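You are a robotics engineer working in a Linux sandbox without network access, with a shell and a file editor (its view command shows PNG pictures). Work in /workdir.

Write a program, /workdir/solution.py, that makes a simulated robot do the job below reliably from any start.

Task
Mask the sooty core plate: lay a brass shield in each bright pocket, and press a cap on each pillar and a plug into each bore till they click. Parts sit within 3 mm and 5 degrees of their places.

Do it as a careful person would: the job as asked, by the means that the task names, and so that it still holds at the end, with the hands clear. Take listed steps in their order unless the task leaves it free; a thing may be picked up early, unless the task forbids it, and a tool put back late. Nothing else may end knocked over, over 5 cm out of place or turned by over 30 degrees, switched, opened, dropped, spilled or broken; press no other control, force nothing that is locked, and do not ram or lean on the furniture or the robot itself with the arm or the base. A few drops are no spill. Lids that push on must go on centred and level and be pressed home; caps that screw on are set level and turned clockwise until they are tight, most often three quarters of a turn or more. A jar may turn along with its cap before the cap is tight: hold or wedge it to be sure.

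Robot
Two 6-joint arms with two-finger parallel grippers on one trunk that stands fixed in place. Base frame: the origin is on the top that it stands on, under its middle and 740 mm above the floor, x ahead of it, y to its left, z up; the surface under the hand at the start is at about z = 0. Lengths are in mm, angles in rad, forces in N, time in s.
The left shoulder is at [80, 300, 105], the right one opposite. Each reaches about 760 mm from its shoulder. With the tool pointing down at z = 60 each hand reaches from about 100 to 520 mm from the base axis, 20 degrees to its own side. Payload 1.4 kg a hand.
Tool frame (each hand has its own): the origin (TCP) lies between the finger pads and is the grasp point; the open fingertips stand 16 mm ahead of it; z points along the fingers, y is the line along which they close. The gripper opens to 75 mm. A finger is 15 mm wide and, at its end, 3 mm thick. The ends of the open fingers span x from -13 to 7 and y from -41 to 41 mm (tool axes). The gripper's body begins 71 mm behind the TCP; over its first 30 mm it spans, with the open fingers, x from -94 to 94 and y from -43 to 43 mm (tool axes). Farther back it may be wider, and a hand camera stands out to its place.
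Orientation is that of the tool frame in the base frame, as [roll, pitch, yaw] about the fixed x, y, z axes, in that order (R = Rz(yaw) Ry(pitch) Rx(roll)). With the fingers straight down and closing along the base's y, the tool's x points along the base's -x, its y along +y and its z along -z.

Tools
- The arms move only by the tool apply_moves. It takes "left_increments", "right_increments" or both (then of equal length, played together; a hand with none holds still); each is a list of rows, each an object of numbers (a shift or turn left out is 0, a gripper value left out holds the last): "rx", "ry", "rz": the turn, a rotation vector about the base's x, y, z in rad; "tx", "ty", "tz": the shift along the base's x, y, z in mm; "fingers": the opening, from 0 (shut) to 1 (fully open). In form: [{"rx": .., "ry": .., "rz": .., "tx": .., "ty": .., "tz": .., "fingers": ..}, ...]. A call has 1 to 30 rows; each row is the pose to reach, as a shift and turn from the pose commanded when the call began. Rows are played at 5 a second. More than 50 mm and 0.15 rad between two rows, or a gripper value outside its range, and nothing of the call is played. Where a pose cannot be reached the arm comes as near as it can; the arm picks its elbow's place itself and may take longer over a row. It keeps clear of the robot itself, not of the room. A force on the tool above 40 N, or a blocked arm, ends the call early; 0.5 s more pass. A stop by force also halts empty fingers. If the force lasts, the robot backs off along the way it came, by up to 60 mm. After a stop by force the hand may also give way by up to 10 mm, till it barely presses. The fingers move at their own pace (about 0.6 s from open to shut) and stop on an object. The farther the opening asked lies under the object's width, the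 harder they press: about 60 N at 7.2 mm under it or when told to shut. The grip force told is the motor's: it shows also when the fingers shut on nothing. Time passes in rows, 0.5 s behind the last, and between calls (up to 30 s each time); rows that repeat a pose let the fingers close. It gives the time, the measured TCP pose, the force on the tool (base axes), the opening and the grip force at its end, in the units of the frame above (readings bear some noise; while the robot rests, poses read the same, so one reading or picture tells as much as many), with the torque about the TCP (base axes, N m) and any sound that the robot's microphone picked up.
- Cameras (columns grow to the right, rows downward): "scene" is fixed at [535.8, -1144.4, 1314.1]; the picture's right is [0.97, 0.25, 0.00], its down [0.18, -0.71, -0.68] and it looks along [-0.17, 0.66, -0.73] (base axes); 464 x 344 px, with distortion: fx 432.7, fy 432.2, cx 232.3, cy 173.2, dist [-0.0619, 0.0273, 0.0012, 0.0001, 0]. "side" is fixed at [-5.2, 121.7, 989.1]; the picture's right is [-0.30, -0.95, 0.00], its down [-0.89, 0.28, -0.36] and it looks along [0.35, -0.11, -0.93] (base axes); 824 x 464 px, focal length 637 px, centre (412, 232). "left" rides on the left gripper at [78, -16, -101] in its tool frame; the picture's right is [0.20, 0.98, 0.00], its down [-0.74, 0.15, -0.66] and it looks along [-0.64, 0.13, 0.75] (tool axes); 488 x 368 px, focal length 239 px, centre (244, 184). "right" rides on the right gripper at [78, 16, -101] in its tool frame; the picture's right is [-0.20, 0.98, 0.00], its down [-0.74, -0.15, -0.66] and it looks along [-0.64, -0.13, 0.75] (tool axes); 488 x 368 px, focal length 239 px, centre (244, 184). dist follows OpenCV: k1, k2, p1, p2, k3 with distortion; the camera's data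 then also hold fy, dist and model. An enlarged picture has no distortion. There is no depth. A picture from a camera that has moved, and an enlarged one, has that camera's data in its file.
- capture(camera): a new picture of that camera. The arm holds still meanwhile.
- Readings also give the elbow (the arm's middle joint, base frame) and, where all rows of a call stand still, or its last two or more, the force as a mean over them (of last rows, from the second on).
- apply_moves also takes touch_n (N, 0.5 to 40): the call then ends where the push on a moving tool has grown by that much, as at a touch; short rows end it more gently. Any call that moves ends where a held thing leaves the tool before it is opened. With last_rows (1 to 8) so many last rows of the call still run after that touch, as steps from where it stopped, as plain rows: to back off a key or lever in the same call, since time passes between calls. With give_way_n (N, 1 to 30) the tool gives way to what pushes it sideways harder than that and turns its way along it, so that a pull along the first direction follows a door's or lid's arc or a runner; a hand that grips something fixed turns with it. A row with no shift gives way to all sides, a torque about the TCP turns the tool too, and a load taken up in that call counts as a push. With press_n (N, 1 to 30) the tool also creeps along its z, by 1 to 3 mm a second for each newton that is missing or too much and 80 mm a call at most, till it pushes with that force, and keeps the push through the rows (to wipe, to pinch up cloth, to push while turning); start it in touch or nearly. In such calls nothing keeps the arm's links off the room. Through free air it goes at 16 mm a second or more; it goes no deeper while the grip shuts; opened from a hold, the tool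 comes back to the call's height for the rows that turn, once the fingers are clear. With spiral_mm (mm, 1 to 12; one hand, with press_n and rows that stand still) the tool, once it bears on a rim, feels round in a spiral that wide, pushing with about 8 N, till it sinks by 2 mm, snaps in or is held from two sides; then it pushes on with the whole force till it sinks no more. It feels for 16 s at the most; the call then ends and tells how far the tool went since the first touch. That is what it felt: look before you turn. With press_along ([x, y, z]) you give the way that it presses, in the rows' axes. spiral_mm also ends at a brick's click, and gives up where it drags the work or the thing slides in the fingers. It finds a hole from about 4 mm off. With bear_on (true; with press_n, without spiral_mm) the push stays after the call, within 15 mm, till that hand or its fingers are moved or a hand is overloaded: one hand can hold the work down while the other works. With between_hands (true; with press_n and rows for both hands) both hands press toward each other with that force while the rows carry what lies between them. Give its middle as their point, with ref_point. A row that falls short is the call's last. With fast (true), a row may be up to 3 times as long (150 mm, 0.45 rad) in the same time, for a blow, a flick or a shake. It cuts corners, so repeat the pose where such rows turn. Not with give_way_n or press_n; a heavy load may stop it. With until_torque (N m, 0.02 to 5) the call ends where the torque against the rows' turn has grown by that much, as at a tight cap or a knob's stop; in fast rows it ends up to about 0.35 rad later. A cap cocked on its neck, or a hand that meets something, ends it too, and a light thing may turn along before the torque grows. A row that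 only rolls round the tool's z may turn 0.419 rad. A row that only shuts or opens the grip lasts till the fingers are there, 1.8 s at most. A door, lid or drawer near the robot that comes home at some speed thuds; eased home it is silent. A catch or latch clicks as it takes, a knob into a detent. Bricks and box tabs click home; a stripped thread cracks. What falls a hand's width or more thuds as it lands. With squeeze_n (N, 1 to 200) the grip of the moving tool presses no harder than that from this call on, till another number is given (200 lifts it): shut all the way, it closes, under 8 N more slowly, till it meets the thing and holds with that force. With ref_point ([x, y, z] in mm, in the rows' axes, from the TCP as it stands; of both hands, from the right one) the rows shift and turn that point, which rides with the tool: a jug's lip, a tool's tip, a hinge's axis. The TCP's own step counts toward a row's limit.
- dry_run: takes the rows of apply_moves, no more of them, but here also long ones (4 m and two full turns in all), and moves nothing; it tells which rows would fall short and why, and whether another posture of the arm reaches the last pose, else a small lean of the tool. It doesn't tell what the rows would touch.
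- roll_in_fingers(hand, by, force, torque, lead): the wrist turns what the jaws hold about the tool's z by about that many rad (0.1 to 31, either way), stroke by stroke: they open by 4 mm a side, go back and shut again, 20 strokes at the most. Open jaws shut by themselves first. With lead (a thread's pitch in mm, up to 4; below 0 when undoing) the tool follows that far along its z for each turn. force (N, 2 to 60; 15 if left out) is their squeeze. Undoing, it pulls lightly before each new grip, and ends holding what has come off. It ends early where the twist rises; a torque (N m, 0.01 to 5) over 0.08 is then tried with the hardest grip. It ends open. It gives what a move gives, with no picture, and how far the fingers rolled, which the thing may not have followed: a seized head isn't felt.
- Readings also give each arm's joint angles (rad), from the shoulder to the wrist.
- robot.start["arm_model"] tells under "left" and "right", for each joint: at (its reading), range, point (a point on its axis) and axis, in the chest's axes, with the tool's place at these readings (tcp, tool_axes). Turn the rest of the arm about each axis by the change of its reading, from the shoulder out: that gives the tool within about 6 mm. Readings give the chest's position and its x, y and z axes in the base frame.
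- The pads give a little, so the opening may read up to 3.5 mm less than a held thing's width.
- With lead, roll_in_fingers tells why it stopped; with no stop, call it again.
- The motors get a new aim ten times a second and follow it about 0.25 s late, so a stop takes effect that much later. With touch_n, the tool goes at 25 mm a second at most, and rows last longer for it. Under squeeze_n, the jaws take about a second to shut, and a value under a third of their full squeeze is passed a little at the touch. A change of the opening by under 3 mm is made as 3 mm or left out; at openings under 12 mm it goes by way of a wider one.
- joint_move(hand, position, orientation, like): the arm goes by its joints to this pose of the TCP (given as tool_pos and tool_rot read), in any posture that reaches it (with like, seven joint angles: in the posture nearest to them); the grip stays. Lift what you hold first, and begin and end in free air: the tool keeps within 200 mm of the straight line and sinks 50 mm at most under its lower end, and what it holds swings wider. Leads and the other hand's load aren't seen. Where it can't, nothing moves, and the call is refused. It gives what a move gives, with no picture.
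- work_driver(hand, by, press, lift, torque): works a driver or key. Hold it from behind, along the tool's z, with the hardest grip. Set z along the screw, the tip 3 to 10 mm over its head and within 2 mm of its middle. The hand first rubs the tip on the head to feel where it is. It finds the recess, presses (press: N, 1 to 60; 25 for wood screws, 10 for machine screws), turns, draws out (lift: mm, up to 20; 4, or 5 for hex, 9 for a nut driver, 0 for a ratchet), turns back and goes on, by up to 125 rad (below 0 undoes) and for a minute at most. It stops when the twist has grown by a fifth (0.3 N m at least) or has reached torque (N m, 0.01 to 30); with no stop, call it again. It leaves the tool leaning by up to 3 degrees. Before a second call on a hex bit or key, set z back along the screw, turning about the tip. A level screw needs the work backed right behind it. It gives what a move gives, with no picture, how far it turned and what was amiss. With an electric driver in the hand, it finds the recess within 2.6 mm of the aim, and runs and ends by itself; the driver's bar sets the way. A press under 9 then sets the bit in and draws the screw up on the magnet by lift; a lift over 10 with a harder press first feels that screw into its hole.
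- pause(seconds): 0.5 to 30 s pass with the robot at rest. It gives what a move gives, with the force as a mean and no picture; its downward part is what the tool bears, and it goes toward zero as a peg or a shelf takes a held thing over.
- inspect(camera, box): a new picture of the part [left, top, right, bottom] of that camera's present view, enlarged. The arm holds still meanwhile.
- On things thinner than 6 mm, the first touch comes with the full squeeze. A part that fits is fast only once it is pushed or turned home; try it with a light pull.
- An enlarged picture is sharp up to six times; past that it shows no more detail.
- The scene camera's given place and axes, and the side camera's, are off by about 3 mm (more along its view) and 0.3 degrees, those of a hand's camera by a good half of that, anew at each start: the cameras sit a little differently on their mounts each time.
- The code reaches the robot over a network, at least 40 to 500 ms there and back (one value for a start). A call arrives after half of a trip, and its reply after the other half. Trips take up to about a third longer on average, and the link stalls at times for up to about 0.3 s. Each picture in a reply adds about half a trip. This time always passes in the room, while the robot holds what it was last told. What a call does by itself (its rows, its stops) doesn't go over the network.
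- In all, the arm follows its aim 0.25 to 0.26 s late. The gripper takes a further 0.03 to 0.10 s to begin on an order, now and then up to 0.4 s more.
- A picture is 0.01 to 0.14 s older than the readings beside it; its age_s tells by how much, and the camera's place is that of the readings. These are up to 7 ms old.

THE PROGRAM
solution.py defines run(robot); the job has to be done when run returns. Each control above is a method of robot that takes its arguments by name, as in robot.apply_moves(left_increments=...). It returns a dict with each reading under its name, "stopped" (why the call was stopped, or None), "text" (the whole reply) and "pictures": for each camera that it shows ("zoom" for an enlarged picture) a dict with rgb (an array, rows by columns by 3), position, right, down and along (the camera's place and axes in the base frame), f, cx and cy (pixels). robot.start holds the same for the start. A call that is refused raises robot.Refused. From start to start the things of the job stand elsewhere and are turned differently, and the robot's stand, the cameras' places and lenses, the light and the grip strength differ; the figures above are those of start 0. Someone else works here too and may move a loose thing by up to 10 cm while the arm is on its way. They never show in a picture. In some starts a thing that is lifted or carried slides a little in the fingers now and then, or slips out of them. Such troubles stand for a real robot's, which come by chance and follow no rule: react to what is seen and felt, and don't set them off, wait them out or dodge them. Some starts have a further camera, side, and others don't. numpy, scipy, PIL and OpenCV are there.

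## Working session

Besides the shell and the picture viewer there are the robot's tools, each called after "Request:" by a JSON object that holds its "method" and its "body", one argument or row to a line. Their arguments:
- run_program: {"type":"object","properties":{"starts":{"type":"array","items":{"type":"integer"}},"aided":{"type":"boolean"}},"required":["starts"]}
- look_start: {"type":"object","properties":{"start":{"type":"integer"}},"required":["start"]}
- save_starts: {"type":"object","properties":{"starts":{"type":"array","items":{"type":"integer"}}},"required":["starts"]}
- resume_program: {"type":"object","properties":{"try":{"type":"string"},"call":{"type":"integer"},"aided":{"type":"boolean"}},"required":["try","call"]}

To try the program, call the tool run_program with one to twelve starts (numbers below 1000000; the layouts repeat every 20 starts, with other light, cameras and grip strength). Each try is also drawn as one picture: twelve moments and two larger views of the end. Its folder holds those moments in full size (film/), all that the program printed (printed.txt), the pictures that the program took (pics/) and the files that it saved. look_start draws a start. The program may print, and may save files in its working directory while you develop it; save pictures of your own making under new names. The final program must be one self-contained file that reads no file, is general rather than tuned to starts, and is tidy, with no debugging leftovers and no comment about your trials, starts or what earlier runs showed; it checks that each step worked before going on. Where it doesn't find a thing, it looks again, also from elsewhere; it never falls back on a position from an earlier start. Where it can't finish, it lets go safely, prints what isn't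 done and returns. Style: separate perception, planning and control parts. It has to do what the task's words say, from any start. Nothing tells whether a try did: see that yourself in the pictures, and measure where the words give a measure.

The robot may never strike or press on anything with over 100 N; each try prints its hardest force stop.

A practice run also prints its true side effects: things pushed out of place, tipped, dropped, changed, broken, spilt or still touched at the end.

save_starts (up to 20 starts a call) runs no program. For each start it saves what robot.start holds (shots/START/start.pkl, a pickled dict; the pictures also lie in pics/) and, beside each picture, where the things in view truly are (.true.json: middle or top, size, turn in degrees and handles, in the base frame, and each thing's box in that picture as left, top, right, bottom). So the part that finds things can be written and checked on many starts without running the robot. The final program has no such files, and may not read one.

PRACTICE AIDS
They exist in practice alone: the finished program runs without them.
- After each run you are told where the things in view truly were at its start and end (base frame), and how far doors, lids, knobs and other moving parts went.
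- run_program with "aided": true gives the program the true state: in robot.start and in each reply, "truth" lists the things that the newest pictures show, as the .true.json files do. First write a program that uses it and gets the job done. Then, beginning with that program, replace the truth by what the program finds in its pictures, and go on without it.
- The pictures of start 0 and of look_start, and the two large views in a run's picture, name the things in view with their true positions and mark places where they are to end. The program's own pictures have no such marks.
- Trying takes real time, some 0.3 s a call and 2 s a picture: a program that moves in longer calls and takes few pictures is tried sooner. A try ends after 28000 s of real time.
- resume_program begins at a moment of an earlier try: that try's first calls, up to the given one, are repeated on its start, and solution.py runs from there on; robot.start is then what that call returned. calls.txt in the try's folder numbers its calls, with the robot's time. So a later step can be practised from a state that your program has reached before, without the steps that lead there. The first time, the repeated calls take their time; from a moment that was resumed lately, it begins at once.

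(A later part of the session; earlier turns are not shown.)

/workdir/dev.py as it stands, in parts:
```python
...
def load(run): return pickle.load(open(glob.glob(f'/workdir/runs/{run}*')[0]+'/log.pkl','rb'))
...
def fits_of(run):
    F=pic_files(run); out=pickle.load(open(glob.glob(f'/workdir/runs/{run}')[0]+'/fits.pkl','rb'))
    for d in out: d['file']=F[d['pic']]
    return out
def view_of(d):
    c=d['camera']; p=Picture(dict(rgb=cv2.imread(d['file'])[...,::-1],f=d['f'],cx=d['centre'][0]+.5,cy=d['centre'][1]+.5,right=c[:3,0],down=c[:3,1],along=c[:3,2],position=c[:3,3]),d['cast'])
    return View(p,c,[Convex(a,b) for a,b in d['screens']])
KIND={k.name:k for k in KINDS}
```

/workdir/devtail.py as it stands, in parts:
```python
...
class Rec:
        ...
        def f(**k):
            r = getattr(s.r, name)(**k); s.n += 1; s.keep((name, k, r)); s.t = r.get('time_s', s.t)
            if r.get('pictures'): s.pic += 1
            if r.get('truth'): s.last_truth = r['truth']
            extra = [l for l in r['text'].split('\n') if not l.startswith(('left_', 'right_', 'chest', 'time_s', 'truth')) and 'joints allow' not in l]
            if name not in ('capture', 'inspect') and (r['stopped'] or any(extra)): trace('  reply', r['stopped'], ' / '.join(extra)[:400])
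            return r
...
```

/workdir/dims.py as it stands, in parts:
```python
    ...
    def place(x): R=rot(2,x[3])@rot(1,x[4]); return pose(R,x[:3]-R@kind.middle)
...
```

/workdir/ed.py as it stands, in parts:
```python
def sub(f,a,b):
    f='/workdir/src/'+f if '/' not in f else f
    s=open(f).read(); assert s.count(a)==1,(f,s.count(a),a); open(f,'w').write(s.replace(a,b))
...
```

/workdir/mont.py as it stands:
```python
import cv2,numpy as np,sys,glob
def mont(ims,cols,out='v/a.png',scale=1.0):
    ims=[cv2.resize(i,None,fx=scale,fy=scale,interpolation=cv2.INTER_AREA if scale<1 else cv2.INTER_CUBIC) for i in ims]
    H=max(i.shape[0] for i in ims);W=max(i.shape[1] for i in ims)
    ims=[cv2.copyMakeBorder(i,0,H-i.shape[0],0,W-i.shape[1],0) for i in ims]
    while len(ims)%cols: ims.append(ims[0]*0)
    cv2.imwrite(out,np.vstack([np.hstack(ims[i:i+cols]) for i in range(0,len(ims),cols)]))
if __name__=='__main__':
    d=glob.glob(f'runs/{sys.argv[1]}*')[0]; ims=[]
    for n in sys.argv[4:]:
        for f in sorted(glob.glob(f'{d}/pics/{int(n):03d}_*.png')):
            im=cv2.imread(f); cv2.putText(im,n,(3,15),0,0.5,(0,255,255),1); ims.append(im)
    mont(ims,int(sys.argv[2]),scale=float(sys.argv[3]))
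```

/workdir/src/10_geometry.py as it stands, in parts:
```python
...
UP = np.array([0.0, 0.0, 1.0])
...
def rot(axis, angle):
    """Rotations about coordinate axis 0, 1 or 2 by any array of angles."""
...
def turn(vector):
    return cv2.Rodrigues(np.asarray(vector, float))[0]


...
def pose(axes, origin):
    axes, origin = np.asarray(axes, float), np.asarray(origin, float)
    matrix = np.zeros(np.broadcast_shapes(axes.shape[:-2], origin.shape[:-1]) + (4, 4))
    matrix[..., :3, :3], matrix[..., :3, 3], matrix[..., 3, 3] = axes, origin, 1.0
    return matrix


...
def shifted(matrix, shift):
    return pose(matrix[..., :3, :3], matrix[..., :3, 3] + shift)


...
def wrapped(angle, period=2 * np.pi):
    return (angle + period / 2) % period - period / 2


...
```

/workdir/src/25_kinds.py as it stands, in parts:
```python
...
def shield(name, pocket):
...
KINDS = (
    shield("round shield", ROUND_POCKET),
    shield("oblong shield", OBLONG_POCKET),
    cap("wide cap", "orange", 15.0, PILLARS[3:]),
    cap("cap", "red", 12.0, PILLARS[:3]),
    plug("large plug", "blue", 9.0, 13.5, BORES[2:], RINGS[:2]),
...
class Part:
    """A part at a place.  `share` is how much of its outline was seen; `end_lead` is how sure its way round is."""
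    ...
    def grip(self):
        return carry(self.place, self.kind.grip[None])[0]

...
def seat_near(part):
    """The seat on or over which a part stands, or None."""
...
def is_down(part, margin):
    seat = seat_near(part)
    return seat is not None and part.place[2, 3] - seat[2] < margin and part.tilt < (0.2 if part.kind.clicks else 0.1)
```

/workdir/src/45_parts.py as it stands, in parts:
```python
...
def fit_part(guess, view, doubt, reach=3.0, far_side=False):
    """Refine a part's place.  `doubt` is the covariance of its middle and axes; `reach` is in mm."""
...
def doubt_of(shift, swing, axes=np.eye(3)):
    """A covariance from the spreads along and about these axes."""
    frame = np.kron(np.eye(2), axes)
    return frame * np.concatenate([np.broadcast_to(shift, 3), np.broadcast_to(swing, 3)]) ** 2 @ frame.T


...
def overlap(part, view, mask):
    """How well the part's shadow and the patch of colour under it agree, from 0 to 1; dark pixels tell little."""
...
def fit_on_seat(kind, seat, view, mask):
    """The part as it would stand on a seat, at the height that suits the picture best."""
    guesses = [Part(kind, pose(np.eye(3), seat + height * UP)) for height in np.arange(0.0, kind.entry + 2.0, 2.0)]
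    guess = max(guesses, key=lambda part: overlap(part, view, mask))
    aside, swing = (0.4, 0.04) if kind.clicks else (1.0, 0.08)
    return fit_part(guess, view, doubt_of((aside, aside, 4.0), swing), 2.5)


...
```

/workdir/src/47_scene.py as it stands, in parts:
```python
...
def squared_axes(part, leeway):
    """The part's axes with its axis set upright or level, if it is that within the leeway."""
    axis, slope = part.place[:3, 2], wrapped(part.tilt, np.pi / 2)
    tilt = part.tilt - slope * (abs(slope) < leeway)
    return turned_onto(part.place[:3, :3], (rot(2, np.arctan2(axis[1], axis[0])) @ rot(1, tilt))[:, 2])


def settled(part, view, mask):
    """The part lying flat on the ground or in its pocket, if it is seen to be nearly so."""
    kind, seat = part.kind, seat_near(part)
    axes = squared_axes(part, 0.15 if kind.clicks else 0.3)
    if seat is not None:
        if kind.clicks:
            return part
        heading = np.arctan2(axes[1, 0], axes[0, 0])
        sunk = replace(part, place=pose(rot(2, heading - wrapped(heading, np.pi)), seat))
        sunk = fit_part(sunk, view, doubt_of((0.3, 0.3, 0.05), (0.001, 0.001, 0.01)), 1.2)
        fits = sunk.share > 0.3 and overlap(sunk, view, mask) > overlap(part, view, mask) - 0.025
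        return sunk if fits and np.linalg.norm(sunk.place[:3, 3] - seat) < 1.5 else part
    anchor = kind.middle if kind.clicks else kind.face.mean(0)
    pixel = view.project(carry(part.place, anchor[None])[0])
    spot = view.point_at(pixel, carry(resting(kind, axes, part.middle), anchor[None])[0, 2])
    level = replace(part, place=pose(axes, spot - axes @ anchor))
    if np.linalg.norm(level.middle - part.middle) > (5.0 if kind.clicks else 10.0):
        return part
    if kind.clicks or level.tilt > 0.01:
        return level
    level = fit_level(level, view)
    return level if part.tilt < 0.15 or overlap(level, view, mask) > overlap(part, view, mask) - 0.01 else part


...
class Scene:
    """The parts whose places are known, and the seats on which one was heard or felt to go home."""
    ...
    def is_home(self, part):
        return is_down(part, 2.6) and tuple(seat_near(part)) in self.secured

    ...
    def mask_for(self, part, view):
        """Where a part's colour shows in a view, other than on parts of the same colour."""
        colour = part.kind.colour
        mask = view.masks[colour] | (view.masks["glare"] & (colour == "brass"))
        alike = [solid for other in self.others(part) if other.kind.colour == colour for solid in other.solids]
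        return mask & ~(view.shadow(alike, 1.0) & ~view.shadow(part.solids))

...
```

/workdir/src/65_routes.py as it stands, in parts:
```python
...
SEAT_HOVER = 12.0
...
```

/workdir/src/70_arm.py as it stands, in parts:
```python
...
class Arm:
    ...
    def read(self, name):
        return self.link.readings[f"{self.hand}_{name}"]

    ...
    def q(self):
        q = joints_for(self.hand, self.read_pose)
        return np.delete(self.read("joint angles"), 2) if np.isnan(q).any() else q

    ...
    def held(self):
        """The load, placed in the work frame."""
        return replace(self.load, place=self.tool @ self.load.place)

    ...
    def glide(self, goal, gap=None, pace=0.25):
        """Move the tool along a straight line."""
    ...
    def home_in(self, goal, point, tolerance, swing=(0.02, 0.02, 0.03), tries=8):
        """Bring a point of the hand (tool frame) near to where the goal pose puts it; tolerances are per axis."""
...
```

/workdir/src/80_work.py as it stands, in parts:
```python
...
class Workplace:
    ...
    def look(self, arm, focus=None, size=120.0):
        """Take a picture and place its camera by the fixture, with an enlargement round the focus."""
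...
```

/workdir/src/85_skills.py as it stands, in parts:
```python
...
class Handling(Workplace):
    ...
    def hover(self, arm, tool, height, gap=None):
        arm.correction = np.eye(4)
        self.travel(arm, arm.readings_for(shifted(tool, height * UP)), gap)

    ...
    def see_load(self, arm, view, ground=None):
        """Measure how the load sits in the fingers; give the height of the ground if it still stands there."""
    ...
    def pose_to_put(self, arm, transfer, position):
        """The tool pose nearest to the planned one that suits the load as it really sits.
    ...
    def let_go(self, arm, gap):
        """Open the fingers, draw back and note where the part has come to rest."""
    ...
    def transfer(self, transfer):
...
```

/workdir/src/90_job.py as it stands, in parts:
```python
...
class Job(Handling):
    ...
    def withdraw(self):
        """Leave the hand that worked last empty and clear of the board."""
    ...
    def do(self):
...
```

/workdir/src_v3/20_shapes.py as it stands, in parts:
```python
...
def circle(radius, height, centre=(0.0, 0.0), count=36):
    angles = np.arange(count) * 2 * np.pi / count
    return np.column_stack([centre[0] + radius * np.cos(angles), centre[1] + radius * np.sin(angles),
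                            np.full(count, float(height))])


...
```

```bash
cd /workdir && cat dev.py devtail.py build.sh ex_flip.py; cat src/70_arm.py
```

```text
import glob,pickle,time,sys
for _f in sorted(glob.glob('/workdir/src/[0-9]*.py')): exec(compile(open(_f).read(),_f,'exec'))
from mont import mont
np.set_printoptions(precision=3,suppress=True,linewidth=200)
def load(run): return pickle.load(open(glob.glob(f'/workdir/runs/{run}*')[0]+'/log.pkl','rb'))
def toolpose(r,h): return pose(Rotation.from_euler('xyz',r[h+'_tool_rot']).as_matrix(),r[h+'_tool_pos'])
def draw(pic,camera,edges,s=1,match=True,im=None):
    if im is None: im=cv2.resize(pic.rgb[...,::-1].astype(np.uint8),None,fx=s,fy=s,interpolation=cv2.INTER_CUBIC)
    e,n,m,c=match_edges(pic,camera,edges,3)
    for uv,mm,cc in zip(pic.project(camera,e.points),m,c):
        col=(0,255,0) if abs(mm)<1 and cc>.3 else (0,0,255)
        cv2.circle(im,tuple((((uv+.5)*s-.5)*16).round().astype(int).tolist()),10,col,-1,cv2.LINE_AA,4)
    return im
import os
def pic_files(run):
    F=sorted(glob.glob(glob.glob(f'/workdir/runs/{run}')[0]+'/pics/*.png'),key=lambda f:int(os.path.basename(f).split('_')[0]))
    return [None]+[f for f in F if not os.path.basename(f).startswith('000_')]
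def fits_of(run):
    F=pic_files(run); out=pickle.load(open(glob.glob(f'/workdir/runs/{run}')[0]+'/fits.pkl','rb'))
    for d in out: d['file']=F[d['pic']]
    return out
def view_of(d):
    c=d['camera']; p=Picture(dict(rgb=cv2.imread(d['file'])[...,::-1],f=d['f'],cx=d['centre'][0]+.5,cy=d['centre'][1]+.5,right=c[:3,0],down=c[:3,1],along=c[:3,2],position=c[:3,3]),d['cast'])
    return View(p,c,[Convex(a,b) for a,b in d['screens']])
KIND={k.name:k for k in KINDS}


# ---- development only ----
import pickle, time, traceback
np.set_printoptions(precision=2, suppress=True, linewidth=220)
LOG = []; TR = open('trace.txt', 'w'); ROB = None
class Rec:
    def __init__(s, r):
        s.Refused = r.Refused; s.r = r; s.start = r.start; s.n = 0; s.pic = 0; s.t = r.start.get('time_s', 0); s.start0 = r.start; s.last_truth = r.start.get('truth'); s.keep(('start', {}, r.start))
    def keep(s, e):
        n, k, r = e; r = dict(r)
        if r.get('pictures'): r['pictures'] = {c: {a: b for a, b in p.items() if a != 'rgb'} for c, p in r['pictures'].items()}
        r.pop('arm_model', None); LOG.append((n, k, r))
    def __getattr__(s, name):
        def f(**k):
            r = getattr(s.r, name)(**k); s.n += 1; s.keep((name, k, r)); s.t = r.get('time_s', s.t)
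            if r.get('pictures'): s.pic += 1
            if r.get('truth'): s.last_truth = r['truth']
            extra = [l for l in r['text'].split('\n') if not l.startswith(('left_', 'right_', 'chest', 'time_s', 'truth')) and 'joints allow' not in l]
            if name not in ('capture', 'inspect') and (r['stopped'] or any(extra)): trace('  reply', r['stopped'], ' / '.join(extra)[:400])
            return r
        return f
def trace(*w):
    o = ' '.join(f'{x:.2f}' if isinstance(x, (float, np.floating)) else str(x) for x in w)
    TR.write(f'[{ROB.n} p{ROB.pic} t{ROB.t:.0f}] {o}\n'); TR.flush()
_run = globals().get('run')
def run(robot):
    global ROB
    ROB = Rec(robot)
    try: globals().get('experiment', _run)(ROB)
    except Exception: trace(traceback.format_exc()); print(traceback.format_exc()[-600:])
    finally: pickle.dump(LOG, open('log.pkl', 'wb')); pickle.dump(FITS, open('fits.pkl', 'wb')); print('cpu', round(time.process_time()))

FITS = []; _fit = fit_part
def fit_part(guess, v, doubt, reach=3.0, far_side=False):
    import sys
    r = _fit(guess, v, doubt, reach, far_side); f = sys._getframe(1); names = [f.f_code.co_name, f.f_back.f_code.co_name, f.f_back.f_back.f_code.co_name]; who = ([n for n in names if n in ("see_load", "find_again", "pick")] + [""])[0]
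    if who and not (FITS and FITS[-1]['call'] == ROB.n):
        FITS.append(dict(who=who, call=ROB.n, pic=ROB.pic, kind=guess.kind.name, guess=guess.place, found=r.place, share=r.share, camera=v.camera, f=v.picture.f, centre=v.picture.centre, cast=v.picture.cast, screens=[(s.corners.astype(np.float32), s.planes.astype(np.float32)) for s in v.screens], truth=ROB.last_truth, doubt=doubt))
    return r
#!/bin/bash
# usage: build.sh [experiment files]
cd /workdir; (for f in src/[0-9]*.py; do cat $f; echo; echo; done; cat devtail.py; [ -n "$1" ] && cat "$@") > solution.py; python -m py_compile solution.py


class FlipJob(Job):
    done = None
    def transfer(self, t):
        self.done = self.done or set()
        kind = t.part.kind
        if kind.clicks: raise SystemExit
        if kind in self.done: return super().transfer(t)
        self.done.add(kind)
        arm = self.arm_of(t.hand); place = clear_of_ground(kind, levelled(t.part)); space = self.space(arm, t.part)
        best = (np.inf,)
        for g in grips_of(kind):
            for sp in spins_of(kind, place):
                for i in (5, 6, 7, 8):
                    tool = sp @ g.holds[i]; c = pose_costs(arm.calibration, space, tool[None], g.gap, HOVER)[0] - 0.2 * i
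                    if c < best[0]: best = (c, g, g.holds[i], tool)
        t = replace(t, grip=best[1], hold=best[2], pick=best[3]); self.pick(t)
        best = (np.inf,); space = self.space(arm)
        for spot in free_spots(space):
            if spot[2] < 1: continue
            for h in HEADINGS:
                for lean in (-80, -90, -100):
                    for z in (100, 115, 130):
                        tool = pose(tool_axes(h, np.radians(lean)), spot + z * UP); q = arm.calibration.rough_readings(tool)
                        if reach_margin(q) > 0.06 and space.slack(tool[None], hand_spheres(arm.hand, 30.0))[0] > 3:
                            c = lean / 10 + z / 30 + np.linalg.norm(spot[:2] - (0, np.sign(spot[1]) * 220)) / 50
                            if c < best[0]: best = (c, q, lean, z, spot)
        trace('FLIP', best[2:]); self.travel(arm, best[1]); trace('tilt', np.degrees(arm.held.tilt))
        self.coverage.lost_near(arm.held.middle); arm.load = None; arm.set_fingers(60.0); self.rise(arm, 40.0)


def experiment(robot):
    try: FlipJob(robot).do()
    except SystemExit: pass
# ----------------------------------------------------------------------------
# Control: one arm with its gripper and its camera
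# ----------------------------------------------------------------------------

FULL_GAP = 75.0


class Trouble(Exception):
    """A step did not work; the job takes a new look and goes on."""


class Link:
    """The robot's controls, with the newest readings and the joints' aims, as far as these are known."""

    def __init__(self, robot, on_click):
        self.robot, self.on_click = robot, on_click
        self.readings, self.aims = robot.start, {}

    def call(self, control, **arguments):
        try:
            reply = getattr(self.robot, control)(**arguments)
        except self.robot.Refused as refusal:
            raise Trouble(f"{control} was refused: {refusal}") from refusal
        if "left_tool_pos" in reply:
            self.readings = reply
        if "snap" in str(reply.get("heard")):
            self.on_click()
        if reply.get("stopped"):
            self.aims.clear()
            raise Trouble(f"{control} {reply['stopped']}")
        return reply


class Arm:
    """Moves an arm joint by joint.  Each joint is a spring toward its aim, with friction and play."""

    STIFFNESS = np.array([80.0, 80.0, 80.0, 10.0, 10.0, 10.0]) * 1e3
    # How far an aim has to lead (rad) before its joint moves: without load, and for each N m.
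    FRICTION = np.array([4.0, 3.0, 7.0, 8.5, 8.5, 6.5]) * 1e-3
    FRICTION_BY_LOAD = np.array([0.0, 1.3, 0.0, 0.0, 0.0, 0.0]) * 1e-3
    BACKLASH = 4.6e-3

    def __init__(self, link, hand):
        self.link, self.hand = link, hand
        self.play, self.leads = np.zeros(6), np.ones((2, 6))
        camera = Picture(link.readings["pictures"][hand]).told_pose
        self.calibration = Calibration(hand, inverse(self.read_pose) @ camera, np.eye(4))
        self.correction = np.eye(4)
        self.load, self.cast = None, np.zeros(2)

    def read(self, name):
        return self.link.readings[f"{self.hand}_{name}"]

    @property
    def read_pose(self):
        return pose(Rotation.from_euler("xyz", self.read("tool_rot")).as_matrix(), self.read("tool_pos"))

    @property
    def q(self):
        q = joints_for(self.hand, self.read_pose)
        return np.delete(self.read("joint angles"), 2) if np.isnan(q).any() else q

    @property
    def gap(self):
        return self.read("finger_gap")

    @property
    def tool(self):
        """Where the tool truly is, in the work frame."""
        return self.correction @ self.calibration.tool(self.q, self.play)

    @property
    def held(self):
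        """The load, placed in the work frame."""
        return replace(self.load, place=self.tool @ self.load.place)

    def readings_for(self, tool):
        goal = inverse(self.correction) @ tool
        ahead = self.calibration.readings_for(goal, self.play) - self.q
        return self.calibration.readings_for(goal, np.clip(self.play + 2 * ahead / self.BACKLASH, -1.0, 1.0))

    def friction(self, q):
        return self.FRICTION + self.FRICTION_BY_LOAD * abs(gravity_torques(self.hand, q))

    def rates(self, point):
        """How a point of the hand (tool frame) shifts and turns in the work frame with each joint."""
        tool, points, axes = chain(self.hand, self.q)
        rates = np.concatenate([np.cross(axes, carry(tool, point[None]) - points), axes], 1).T
        return np.kron(np.eye(2), self.calibration.base[:3, :3]) @ rates

    def anchor(self):
        """Command the present pose outright, so that the aim from which rows count is known."""
        aim = self.q
        tool = forward(self.hand, aim)
        self.link.call("joint_move", hand=self.hand, position=tool[:3, 3].tolist(),
                       orientation=Rotation.from_matrix(tool[:3, :3]).as_euler("xyz").tolist(),
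                       like=list(self.read("joint angles")))
        self.link.aims[self.hand] = aim

    def spaced(self, start, end, pace):
        """Joint angles from start (left out) to end, close enough together for rows."""
        count = 1
        while True:
            steps = np.linspace(start, end, count + 1)
            poses = forward(self.hand, steps)
            sizes = np.array([difference(b, a) for a, b in zip(poses, poses[1:])]).reshape(-1, 2, 3)
            excess = (np.linalg.norm(sizes, axis=2) / (45.0 * pace, 0.13 * pace)).max()
            if not excess > 1.0:
                return steps[1:]
            count = int(np.ceil(count * excess))

    def send(self, corners, gap=None, pace=1.0, hold=0, **options):
        """Lead the joints' aims through these corners."""
        known = self.link.aims
        if self.hand not in known:
            self.anchor()
        corners = [known[self.hand], *np.clip(corners, JOINT_LOW + 0.005, JOINT_HIGH - 0.005)]
        aims = np.vstack([self.spaced(a, b, pace) for a, b in zip(corners, corners[1:])] + corners[-1:] * hold)
        fingers = {} if gap is None else {"fingers": float(np.clip(gap / FULL_GAP, 0.0, 1.0))}
        for first in range(0, len(aims), 30):
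            start, batch = forward(self.hand, known[self.hand]), aims[first:first + 30]
            rows = [dict(zip(("tx", "ty", "tz", "rx", "ry", "rz"), difference(aim, start).tolist()), **fingers)
                    for aim in forward(self.hand, batch)]
            self.link.call("apply_moves", **{f"{self.hand}_increments": rows}, **options)
            known[self.hand] = batch[-1]

    def follow(self, corners, gap=None, pace=1.0, hold=0, lead=1.0):
        """Move through these joint readings, each aim leading by so many times its joint's friction."""
        before = last = self.q
        aims, sense = [], None
        for corner in corners:
            if np.isnan(corner).any():
                raise Trouble(f"the {self.hand} arm cannot reach there")
            if abs(corner - last).max() < 1e-5:
                continue
            new = np.clip((corner - last) / 7e-4, -1.0, 1.0)
            if abs(corner - last).max() > 0.02 and (sense is None or abs(new - sense).max() > 0.5):
                aims.append(last + lead * new * self.friction(last))
            aims.append(corner + lead * new * self.friction(corner))
            self.play = np.clip(self.play + 2 * (last - before) / self.BACKLASH, -1.0, 1.0)
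            before, last, sense = last, corner, new
        self.send(aims or [last], gap, pace, hold)
        self.play = np.clip(self.play + 2 * (self.q - before) / self.BACKLASH, -1.0, 1.0)

    def glide(self, goal, gap=None, pace=0.25):
        """Move the tool along a straight line."""
        start = self.tool
        step = difference(goal, start)
        count = int(np.linalg.norm(step[:3]) / (40.0 * pace) + np.linalg.norm(step[3:]) / 0.1) + 1
        corners = np.array([self.readings_for(nudged(start, step * (i + 1) / count)) for i in range(count)])
        corners = np.clip(corners[~np.isnan(corners).any(1)], JOINT_LOW + 0.02, JOINT_HIGH - 0.02)
        self.follow(corners, gap, max(pace, 0.5), hold=1)

    def home_in(self, goal, point, tolerance, swing=(0.02, 0.02, 0.03), tries=8):
        """Bring a point of the hand (tool frame) near to where the goal pose puts it; tolerances are per axis."""
        at = pose(np.eye(3), point)
        tolerance = np.concatenate([np.broadcast_to(tolerance, 3), swing])
        for _ in range(tries):
            miss = difference(goal @ at, self.tool @ at) / tolerance
            if max(np.linalg.norm(miss[:2]), *abs(miss[2:])) < 1.0:
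                return
            before, step = self.q, self.small_step(self.rates(point) / tolerance[:, None], miss)
            ways = (step > 0).astype(int), np.arange(6)
            self.follow([before + step], lead=0.9 * self.leads[ways])
            short = np.sign(step) * (before + step - self.q) / self.friction(before)
            self.leads[ways] = np.clip(self.leads[ways] + 0.5 * short, 0.6, 1.7)

    @staticmethod
    def small_step(rates, miss):
        """Joint changes that mend a small miss.  Every joint that moves adds scatter, so few are used."""
        best = (np.inf, None)
        for used in list(np.ndindex(*6 * [2]))[1:]:
            chosen = rates * used
            step = np.linalg.solve(chosen.T @ chosen + np.eye(6) / 0.04**2, chosen.T @ miss)
            cost = np.sum((miss - rates @ step) ** 2) + np.sum((chosen * 1e-3) ** 2) + np.sum((step / 0.04) ** 2)
            if cost < best[0]:
                best = (cost, step)
        return best[1]

    def push(self, point, force):
        """Exert a force (N, work frame) at a point of the hand (tool frame) until the next move."""
        q, rates = self.q, self.rates(point)
        motion = np.linalg.lstsq(rates, np.concatenate([unit(force), np.zeros(3)]), rcond=None)[0]
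        lead = rates[:3].T @ force / self.STIFFNESS + np.tanh(motion / 1e-3) * self.friction(q)
        self.send([q + lead], pace=0.15, hold=2)

    def relax(self):
        """Take all push off the joints."""
        self.send([self.q], pace=0.4, hold=1)

    def set_fingers(self, gap, **options):
        self.send([self.q], gap, hold=1, **options)

    def capture(self):
        return Picture(self.link.call("capture", camera=self.hand)["pictures"][self.hand], self.cast)

    def enlarge(self, wide, pixel, half):
        """An enlarged picture round a pixel; `half` is half its height in the wide picture's pixels."""
        half = np.clip(half, wide.size[1] / 12, wide.size[1] / 2.2) * wide.size / wide.size[1]
        middle = np.clip(pixel + 0.5, half, wide.size - half)
        box = [float(value) for value in (*(middle - half), *(middle + half))]
        return Picture(self.link.call("inspect", camera=self.hand, box=box)["pictures"]["zoom"], self.cast)
```

```bash
cd /workdir && cat > sh5.py <<'E'
from dev import *
import re
def trace(*a): pass
def rim_places(kind, seat, axes):
    for way in circle(1.0, 0.0, count=4 if kind.oblong else 8):
        half = (kind.corners @ way).max()
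        tilt = np.arctan(kind.entry / (2 * half))
        yield pose(turn(tilt * np.cross(way, UP)) @ axes, seat + 2.0 * way + kind.entry / 2 * UP)
def study(d):
    kind=KIND[d['kind']]; v=view_of(d); part=Part(kind,d['found'],d['share']); seat=seat_near(part)
    if seat is None: return
    sc=Scene(); other=KINDS[1-KINDS.index(kind)]
    sc.parts=[Part(other,pose(np.eye(3),other.seats[0]))]
    mask=sc.mask_for(part,v)
    part=max(part,fit_on_seat(kind,seat,v,mask),key=lambda f:f.share+overlap(f,v,mask)+0.08*(f is not part))
    heading=np.arctan2(part.place[1,0],part.place[0,0]); axes=rot(2,heading-wrapped(heading,np.pi))
    sunk=fit_part(replace(part,place=pose(axes,seat)),v,doubt_of((0.3,0.3,0.05),(0.001,0.001,0.01)),1.2)
    rims=[fit_part(Part(kind,p),v,doubt_of((1.5,1.5,0.2),(0.01,0.01,0.04)),3.0) for p in rim_places(kind,seat,axes)]
    rim=max(rims,key=lambda f:overlap(f,v,mask))
    return f"{kind.name[:5]} sunk {sunk.share:.2f} {overlap(sunk,v,mask):.3f} | free {part.share:.2f} {overlap(part,v,mask):.3f} z {part.place[2,3]-30:.1f} t {np.degrees(part.tilt):.1f} | rim {rim.share:.2f} {overlap(rim,v,mask):.3f} {rim.place[:3,3]-seat} t {np.degrees(rim.tilt):.1f} | d {overlap(sunk,v,mask)-overlap(rim,v,mask):.3f}"
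for r in sys.argv[1:]:
  for run in sorted(glob.glob(f'runs/{r}*')):
    run=run.split('/')[1]
    try: F=fits_of(run)
    except Exception as e: continue
    for d in F:
        if d['who']=='find_again' and 'shield' in d['kind']:
            s=study(d)
            if s: print(run,d['call'],s)
E
python sh5.py 024 016 015 | cut -c1-170
```

```text
024_start100 82 round sunk 0.67 0.982 | free 0.81 0.976 z 1.0 t 2.5 | rim 0.37 0.959 [ 0.626 -0.039  2.907] t 8.2 | d 0.023
024_start100 167 oblon sunk 0.27 0.916 | free 0.53 0.897 z 2.0 t 1.8 | rim 0.65 0.961 [ 2.557 -0.323  2.961] t 7.4 | d -0.045
024_start104 72 round sunk 0.77 0.981 | free 0.83 0.987 z 0.6 t 1.9 | rim 0.52 0.947 [-0.26  -0.797  2.934] t 8.5 | d 0.034
024_start104 100 oblon sunk 0.71 0.975 | free 0.92 0.931 z 3.7 t 0.9 | rim 0.69 0.944 [-1.139 -0.956  2.989] t 10.4 | d 0.032
024_start108 80 round sunk 0.75 0.985 | free 0.77 0.983 z 1.2 t 3.4 | rim 0.50 0.956 [-0.594 -0.082  2.947] t 8.3 | d 0.029
024_start108 113 oblon sunk 0.67 0.982 | free 0.74 0.966 z 1.8 t 2.7 | rim 0.56 0.939 [-0.177 -0.878  2.93 ] t 6.6 | d 0.043
024_start109 80 round sunk 0.85 0.987 | free 0.75 0.929 z 3.8 t 2.0 | rim 0.46 0.946 [ 0.361 -0.742  2.943] t 8.4 | d 0.040
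024_start109 140 oblon sunk 0.52 0.969 | free 0.92 0.949 z 2.7 t 1.0 | rim 0.49 0.944 [ 0.081 -1.116  2.944] t 6.7 | d 0.025
024_start112 72 round sunk 0.63 0.968 | free 0.79 0.965 z -0.4 t 1.7 | rim 0.52 0.933 [ 0.359 -0.611  3.003] t 8.2 | d 0.034
024_start112 126 oblon sunk 0.67 0.978 | free 0.75 0.979 z 1.1 t 3.1 | rim 0.60 0.941 [-0.631 -0.963  2.99 ] t 6.4 | d 0.036
024_start113 80 round sunk 0.75 0.984 | free 0.74 0.955 z 4.0 t 2.3 | rim 0.59 0.969 [-0.112 -0.645  2.921] t 8.3 | d 0.015
024_start113 109 oblon sunk 0.52 0.984 | free 0.96 0.936 z 2.7 t 0.8 | rim 0.61 0.936 [-0.552  0.177  2.977] t 10.5 | d 0.048
024_start114 91 round sunk 0.85 0.985 | free 0.75 0.928 z 4.0 t 2.4 | rim 0.44 0.953 [ 0.349 -0.192  2.961] t 8.3 | d 0.032
024_start114 146 oblon sunk 0.71 0.979 | free 0.97 0.965 z -0.6 t 0.9 | rim 0.40 0.935 [0.102 1.129 2.932] t 6.7 | d 0.044
024_start117 87 round sunk 0.88 0.980 | free 0.92 0.981 z -0.2 t 0.7 | rim 0.52 0.944 [-0.443  0.468  2.937] t 8.4 | d 0.036
024_start117 124 oblon sunk 0.92 0.968 | free 0.93 0.974 z 0.4 t 0.3 | rim 0.49 0.928 [-1.275 -0.56   2.916] t 10.5 | d 0.040
024_start118 68 round sunk 0.72 0.990 | free 0.72 0.977 z 1.0 t 2.9 | rim 0.47 0.945 [-0.327  0.909  2.954] t 8.4 | d 0.045
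024_start118 101 oblon sunk 0.88 0.973 | free 0.94 0.947 z 3.0 t 1.3 | rim 0.50 0.935 [-1.091 -0.544  2.924] t 10.5 | d 0.038
024_start121 69 round sunk 0.91 0.979 | free 0.84 0.987 z 0.5 t 2.8 | rim 0.50 0.946 [ 0.338 -0.699  2.964] t 8.2 | d 0.033
024_start121 113 oblon sunk 0.55 0.959 | free 0.95 0.939 z 2.9 t 1.1 | rim 0.65 0.927 [-0.261  1.352  2.958] t 6.7 | d 0.032
024_start130 70 round sunk 0.85 0.978 | free 0.90 0.963 z -0.8 t 1.0 | rim 0.38 0.948 [1.1   0.324 2.95 ] t 8.1 | d 0.030
024_start130 115 oblon sunk 0.51 0.965 | free 0.93 0.908 z 4.7 t 1.4 | rim 0.69 0.936 [0.138 1.379 3.021] t 6.8 | d 0.030
024_start137 68 round sunk 0.84 0.981 | free 0.92 0.986 z 0.4 t 1.2 | rim 0.39 0.943 [ 0.002 -1.342  2.963] t 8.1 | d 0.038
024_start137 106 oblon sunk 0.91 0.975 | free 0.74 0.962 z 2.5 t 0.6 | rim 0.63 0.942 [0.58  0.403 2.955] t 6.8 | d 0.033
016_start21 73 round sunk 0.86 0.979 | free 0.84 0.941 z 3.2 t 2.7 | rim 0.41 0.948 [ 0.372 -0.526  2.98 ] t 8.2 | d 0.031
016_start21 116 oblon sunk 0.60 0.990 | free 0.81 0.951 z 3.2 t 0.7 | rim 0.41 0.940 [-0.629 -0.806  2.958] t 6.8 | d 0.049
016_start23 70 round sunk 0.55 0.986 | free 0.71 0.953 z 3.8 t 4.8 | rim 0.59 0.964 [-0.585 -0.556  2.991] t 8.4 | d 0.021
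016_start23 133 oblon sunk 0.56 0.965 | free 0.89 0.963 z 1.6 t 2.8 | rim 0.45 0.934 [ 0.298 -1.026  2.918] t 6.5 | d 0.031
016_start24 88 round sunk 0.84 0.989 | free 0.82 0.942 z 3.3 t 1.9 | rim 0.39 0.946 [-0.25  -0.567  2.967] t 8.3 | d 0.043
016_start24 169 oblon sunk 0.65 0.979 | free 0.63 0.963 z 1.4 t 0.7 | rim 0.43 0.931 [0.112 1.185 2.928] t 6.7 | d 0.047
016_start25 70 round sunk 0.91 0.993 | free 0.75 0.982 z 0.7 t 3.2 | rim 0.51 0.944 [-1.137  0.494  2.949] t 8.1 | d 0.049
016_start25 147 oblon sunk 0.55 0.971 | free 0.70 0.978 z 1.5 t 1.7 | rim 0.43 0.948 [ 0.104 -0.778  2.955] t 6.7 | d 0.023
016_start26 80 round sunk 0.83 0.990 | free 0.69 0.983 z 0.9 t 1.5 | rim 0.48 0.946 [-0.694  0.345  2.944] t 8.2 | d 0.044
016_start26 115 oblon sunk 0.71 0.974 | free 0.83 0.948 z 2.5 t 1.2 | rim 0.43 0.935 [1.416 0.138 2.934] t 10.4 | d 0.039
016_start28 76 round sunk 0.44 0.955 | free 0.78 0.976 z 0.4 t 4.2 | rim 0.51 0.950 [ 0.119 -0.602  2.95 ] t 8.3 | d 0.005
016_start28 146 oblon sunk 0.62 0.977 | free 0.49 0.973 z 0.8 t 1.5 | rim 0.46 0.929 [-0.015  1.273  2.962] t 6.7 | d 0.048
016_start30 68 round sunk 0.85 0.986 | free 0.83 0.948 z 2.8 t 2.4 | rim 0.53 0.940 [-1.17  -0.257  2.919] t 8.4 | d 0.046
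016_start30 107 oblon sunk 0.55 0.970 | free 0.95 0.977 z 0.5 t 2.8 | rim 0.45 0.925 [-0.072 -0.89   2.977] t 6.7 | d 0.045
016_start31 72 round sunk 0.88 0.986 | free 0.77 0.953 z 2.6 t 2.0 | rim 0.47 0.949 [ 0.429 -0.818  2.968] t 8.2 | d 0.037
016_start31 102 oblon sunk 0.91 0.975 | free 0.85 0.945 z 3.1 t 3.0 | rim 0.61 0.934 [0.879 0.568 2.961] t 6.8 | d 0.042
016_start32 86 round sunk 0.72 0.975 | free 0.67 0.953 z 3.1 t 3.1 | rim 0.52 0.956 [-0.607 -0.77   2.94 ] t 8.1 | d 0.018
016_start32 117 oblon sunk 0.85 0.978 | free 0.96 0.968 z 0.5 t 1.7 | rim 0.49 0.934 [-1.317 -0.616  2.943] t 10.5 | d 0.044
016_start33 80 round sunk 0.68 0.988 | free 0.71 0.968 z 3.7 t 4.5 | rim 0.65 0.979 [-0.37  -0.396  2.914] t 8.4 | d 0.008
016_start33 111 oblon sunk 0.60 0.983 | free 0.80 0.962 z 0.8 t 3.4 | rim 0.60 0.944 [-0.284 -0.813  2.972] t 6.8 | d 0.039
016_start34 69 round sunk 0.81 0.983 | free 0.80 0.937 z 3.4 t 1.9 | rim 0.42 0.945 [ 0.386 -0.734  2.973] t 8.2 | d 0.037
016_start34 108 oblon sunk 0.62 0.982 | free 0.84 0.938 z 2.9 t 0.4 | rim 0.47 0.923 [-0.195 -1.383  2.979] t 6.6 | d 0.059
016_start35 68 round sunk 0.80 0.982 | free 0.82 0.953 z 2.8 t 3.6 | rim 0.47 0.955 [ 0.516 -0.526  2.986] t 8.2 | d 0.027
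016_start35 128 oblon sunk 0.68 0.977 | free 0.91 0.969 z -0.6 t 1.9 | rim 0.47 0.922 [-0.223  1.007  2.921] t 6.6 | d 0.055
015_start0 84 round sunk 0.52 0.992 | free 0.72 0.962 z 3.3 t 4.3 | rim 0.56 0.965 [-0.39   1.288  2.948] t 8.5 | d 0.028
015_start0 134 oblon sunk 0.40 0.947 | free 0.89 0.982 z 0.4 t 1.8 | rim 0.58 0.942 [-1.067  0.005  2.914] t 10.5 | d 0.005
015_start12 76 round sunk 0.85 0.987 | free 0.82 0.980 z 0.5 t 3.0 | rim 0.46 0.957 [ 0.606 -0.864  2.942] t 8.3 | d 0.030
015_start12 117 oblon sunk 0.86 0.977 | free 0.97 0.969 z 0.4 t 1.3 | rim 0.50 0.943 [-1.205 -0.594  2.941] t 10.5 | d 0.034
015_start14 94 round sunk 0.81 0.985 | free 0.73 0.971 z 2.1 t 3.3 | rim 0.48 0.950 [-0.742 -0.14   2.938] t 8.3 | d 0.035
015_start14 128 oblon sunk 0.78 0.981 | free 0.69 0.973 z 1.2 t 1.6 | rim 0.45 0.935 [0.138 1.037 2.96 ] t 6.7 | d 0.045
015_start15 73 round sunk 0.81 0.985 | free 0.69 0.933 z 3.7 t 3.8 | rim 0.40 0.962 [-0.389  0.786  2.942] t 8.4 | d 0.023
015_start15 199 oblon sunk 0.63 0.978 | free 0.56 0.973 z 1.1 t 1.9 | rim 0.55 0.929 [-0.077  1.276  2.961] t 6.6 | d 0.049
015_start16 67 round sunk 0.87 0.987 | free 0.84 0.955 z 2.6 t 1.6 | rim 0.44 0.949 [-0.247 -0.774  2.968] t 8.3 | d 0.039
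015_start16 100 oblon sunk 0.56 0.977 | free 0.89 0.961 z 2.6 t 1.3 | rim 0.63 0.967 [-0.695 -0.336  2.959] t 6.9 | d 0.009
015_start19 73 round sunk 0.75 0.987 | free 0.76 0.950 z 3.5 t 3.3 | rim 0.36 0.956 [-0.524 -0.15   2.954] t 8.3 | d 0.031
015_start19 112 oblon sunk 0.75 0.981 | free 0.86 0.981 z -0.2 t 0.8 | rim 0.41 0.934 [ 0.572 -0.945  2.971] t 6.7 | d 0.047
015_start2 78 round sunk 0.76 0.982 | free 0.77 0.980 z 1.1 t 2.9 | rim 0.45 0.969 [-0.506 -0.096  2.904] t 8.4 | d 0.013
015_start2 118 oblon sunk 0.87 0.969 | free 0.86 0.931 z 2.8 t 0.4 | rim 0.62 0.929 [-0.225 -1.255  2.945] t 6.7 | d 0.039
015_start7 68 round sunk 0.94 0.983 | free 0.84 0.965 z 1.8 t 0.8 | rim 0.56 0.948 [-0.272 -0.774  2.941] t 8.4 | d 0.035
015_start7 131 oblon sunk 0.86 0.977 | free 0.85 0.959 z 3.3 t 1.0 | rim 0.58 0.945 [-0.931 -0.7    2.906] t 10.5 | d 0.032
015_start9 70 round sunk 0.96 0.979 | free 0.91 0.980 z -0.2 t 0.9 | rim 0.55 0.946 [ 0.399 -0.574  2.945] t 8.4 | d 0.033
015_start9 104 oblon sunk 0.74 0.985 | free 0.94 0.961 z 0.2 t 3.4 | rim 0.61 0.952 [-0.015  0.766  2.923] t 6.8 | d 0.033
```

```bash
cd /workdir && cp -r src src_v4 && cat > e.py <<'E'
from ed import *
f='src/47_scene.py'
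sub(f,'''def settled(part, view, mask):
    """The part lying flat on the ground or in its pocket, if it is seen to be nearly so."""
    kind, seat = part.kind, seat_near(part)
    axes = squared_axes(part, 0.15 if kind.clicks else 0.3)
    if seat is not None:
        if kind.clicks:
            return part
        heading = np.arctan2(axes[1, 0], axes[0, 0])
        sunk = replace(part, place=pose(rot(2, heading - wrapped(heading, np.pi)), seat))
        sunk = fit_part(sunk, view, doubt_of((0.3, 0.3, 0.05), (0.001, 0.001, 0.01)), 1.2)
        fits = sunk.share > 0.3 and overlap(sunk, view, mask) > overlap(part, view, mask) - 0.025
        return sunk if fits and np.linalg.norm(sunk.place[:3, 3] - seat) < 1.5 else part
''','''def at_its_pocket(shield, seat, view, mask):
    """A shield lying in its pocket, unless it suits the picture better with a side on the rim or as it is."""
    kind, heading = shield.kind, np.arctan2(shield.place[1, 0], shield.place[0, 0])
    axes, perched = rot(2, heading - wrapped(heading, np.pi)), []
    for way in circle(1.0, 0.0, count=4 if kind.oblong else 8):
        swing = turn(np.arctan(kind.entry / np.ptp(kind.corners @ way)) * np.cross(way, UP))
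        guess = replace(shield, place=pose(swing @ axes, seat + 2.0 * way + kind.entry / 2 * UP))
        found = fit_part(guess, view, doubt_of((1.5, 1.5, 0.2), (0.01, 0.01, 0.04)))
        if (found.place[:3, 3] - seat) @ way > 0.0:
            perched.append(found)
    sunk = replace(shield, place=pose(axes, seat))
    sunk = fit_part(sunk, view, doubt_of((0.3, 0.3, 0.05), (0.001, 0.001, 0.01)), 1.2)
    choices = [(overlap(shield, view, mask) - 0.04, shield)] + [(overlap(fit, view, mask), fit) for fit in perched]
    if sunk.share > 0.3 and np.linalg.norm(sunk.place[:3, 3] - seat) < 1.5:
        choices.append((overlap(sunk, view, mask), sunk))
    trace("  pocket", [(round(float(a), 3), round(float(b.share), 2), round(float(np.degrees(b.tilt)), 1)) for a, b in choices])
    return max(choices, key=lambda choice: choice[0])[1]


def settled(part, view, mask):
    """The part lying flat on the ground or in its pocket, if it is seen to be nearly so."""
    kind, seat = part.kind, seat_near(part)
    if seat is not None:
        return part if kind.clicks else at_its_pocket(part, seat, view, mask)
    axes = squared_axes(part, 0.15 if kind.clicks else 0.3)
''')
sub(f,'''        return is_down(part, 2.6) and tuple''','''        return is_down(part, 2.6 if part.kind.clicks else 0.8) and tuple''')
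sub('src/25_kinds.py','''part.tilt < (0.2 if part.kind.clicks else 0.1)''','''part.tilt < (0.2 if part.kind.clicks else 0.05)''')
E
python e.py && cat > ex_rim.py <<'E'


class RimJob(Job):
    counts = Counter()
    def put_on_seat(self, arm, transfer):
        kind, seat = arm.load.kind, transfer.seat
        self.counts[kind] += 1
        if self.counts[kind] > 3: return super().put_on_seat(arm, transfer)
        rng = np.random.default_rng(int(abs(seat[1]) + 1000 * abs(arm.q[0])) + self.counts[kind])
        a = rng.uniform(0, 2 * np.pi); off = rng.uniform(1.3, 4.0) * np.array([np.cos(a), np.sin(a), 0])
        def over(aim, height):
            tool = self.pose_to_put(arm, transfer, lambda axes: pose(axes, aim + kind.release * UP))
            return shifted(tool, (height - kind.release) * UP)
        self.hover(arm, over(seat, kind.entry), SEAT_HOVER)
        self.see_load(arm, self.look(arm, seat + 16 * UP, 70.0))
        arm.glide(over(seat + off, 9.0)); arm.home_in(over(seat + off, 9.0), arm.load.place[:3, 3], (.5, .5, 2.0), (0.025, 0.025, 0.01))
        arm.glide(over(seat + off, 2.5))
        trace('MISPLACE', kind.name, off, arm.held.place[:3, 3] - seat)
        self.scene.secured.add(tuple(seat))
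        found = self.let_go(arm, transfer.grip.gap)
        T = [t for t in (ROB.last_truth or []) if 'shield' in str(t)]
        trace('VERDICT', kind.name, found is not None and self.scene.is_home(found), T)
        if found is not None and self.scene.is_home(found): self.scene.secured.discard(tuple(seat))
    def advance(self, kind):
        if kind.clicks: self.withdraw(); raise SystemExit
        super().advance(kind)

MOST_MOVES = 10
def experiment(robot):
    try: RimJob(robot).do()
    except SystemExit: pass
E
./build.sh ex_rim.py; python - <<'E'
import json,glob
print(open(glob.glob('/workdir/shots/0/pics/*side*.true.json')[0]).read()[:900])
E
```

```text
{"time_s": 0.0, "things": [{"name": "oblong shield", "centre": [420.0, -321.0, 25.0], "size": [32.0, 50.0, 25.0], "yaw": 122.0, "tilt": 0, "foot_top_z": [12.0, 37.0], "box": [567, 130, 602, 160]}, {"name": "round shield", "centre": [277.0, 240.0, 25.0], "size": [40.0, 40.0, 25.0], "yaw": -65.0, "tilt": 0, "foot_top_z": [12.0, 37.0], "box": [274, 305, 300, 331]}, {"name": "pillar cap", "centre": [433.0, 209.0, 24.0], "size": [24.0, 24.0, 33.0], "yaw": -169.0, "tilt": 90, "foot_top_z": [12.0, 36.0], "box": [271, 210, 295, 234]}, {"name": "pillar cap", "centre": [496.0, 55.0, 24.0], "size": [24.0, 24.0, 33.0], "yaw": -74.0, "tilt": 90, "foot_top_z": [12.0, 36.0], "box": [353, 152, 373, 176]}, {"name": "pillar cap", "centre": [397.0, 282.0, 24.0], "size": [24.0, 24.0, 33.0], "yaw": 2.0, "tilt": 90, "foot_top_z": [12.0, 36.0], "box": [233, 242, 254, 267]}, {"name": "wide pillar cap", "centre"
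```

```bash
cd /workdir && sed -i "s/T = \[t for t in (ROB.last_truth or \[\]) if 'shield' in str(t)\]/T = [(t['centre'], t['tilt'], t['foot_top_z']) for t in (ROB.last_truth or []) if t['name'] == kind.name]/" ex_rim.py && ./build.sh ex_rim.py && grep -n "T = " ex_rim.py
```

```text
21:        T = [(t['centre'], t['tilt'], t['foot_top_z']) for t in (ROB.last_truth or []) if t['name'] == kind.name]
```

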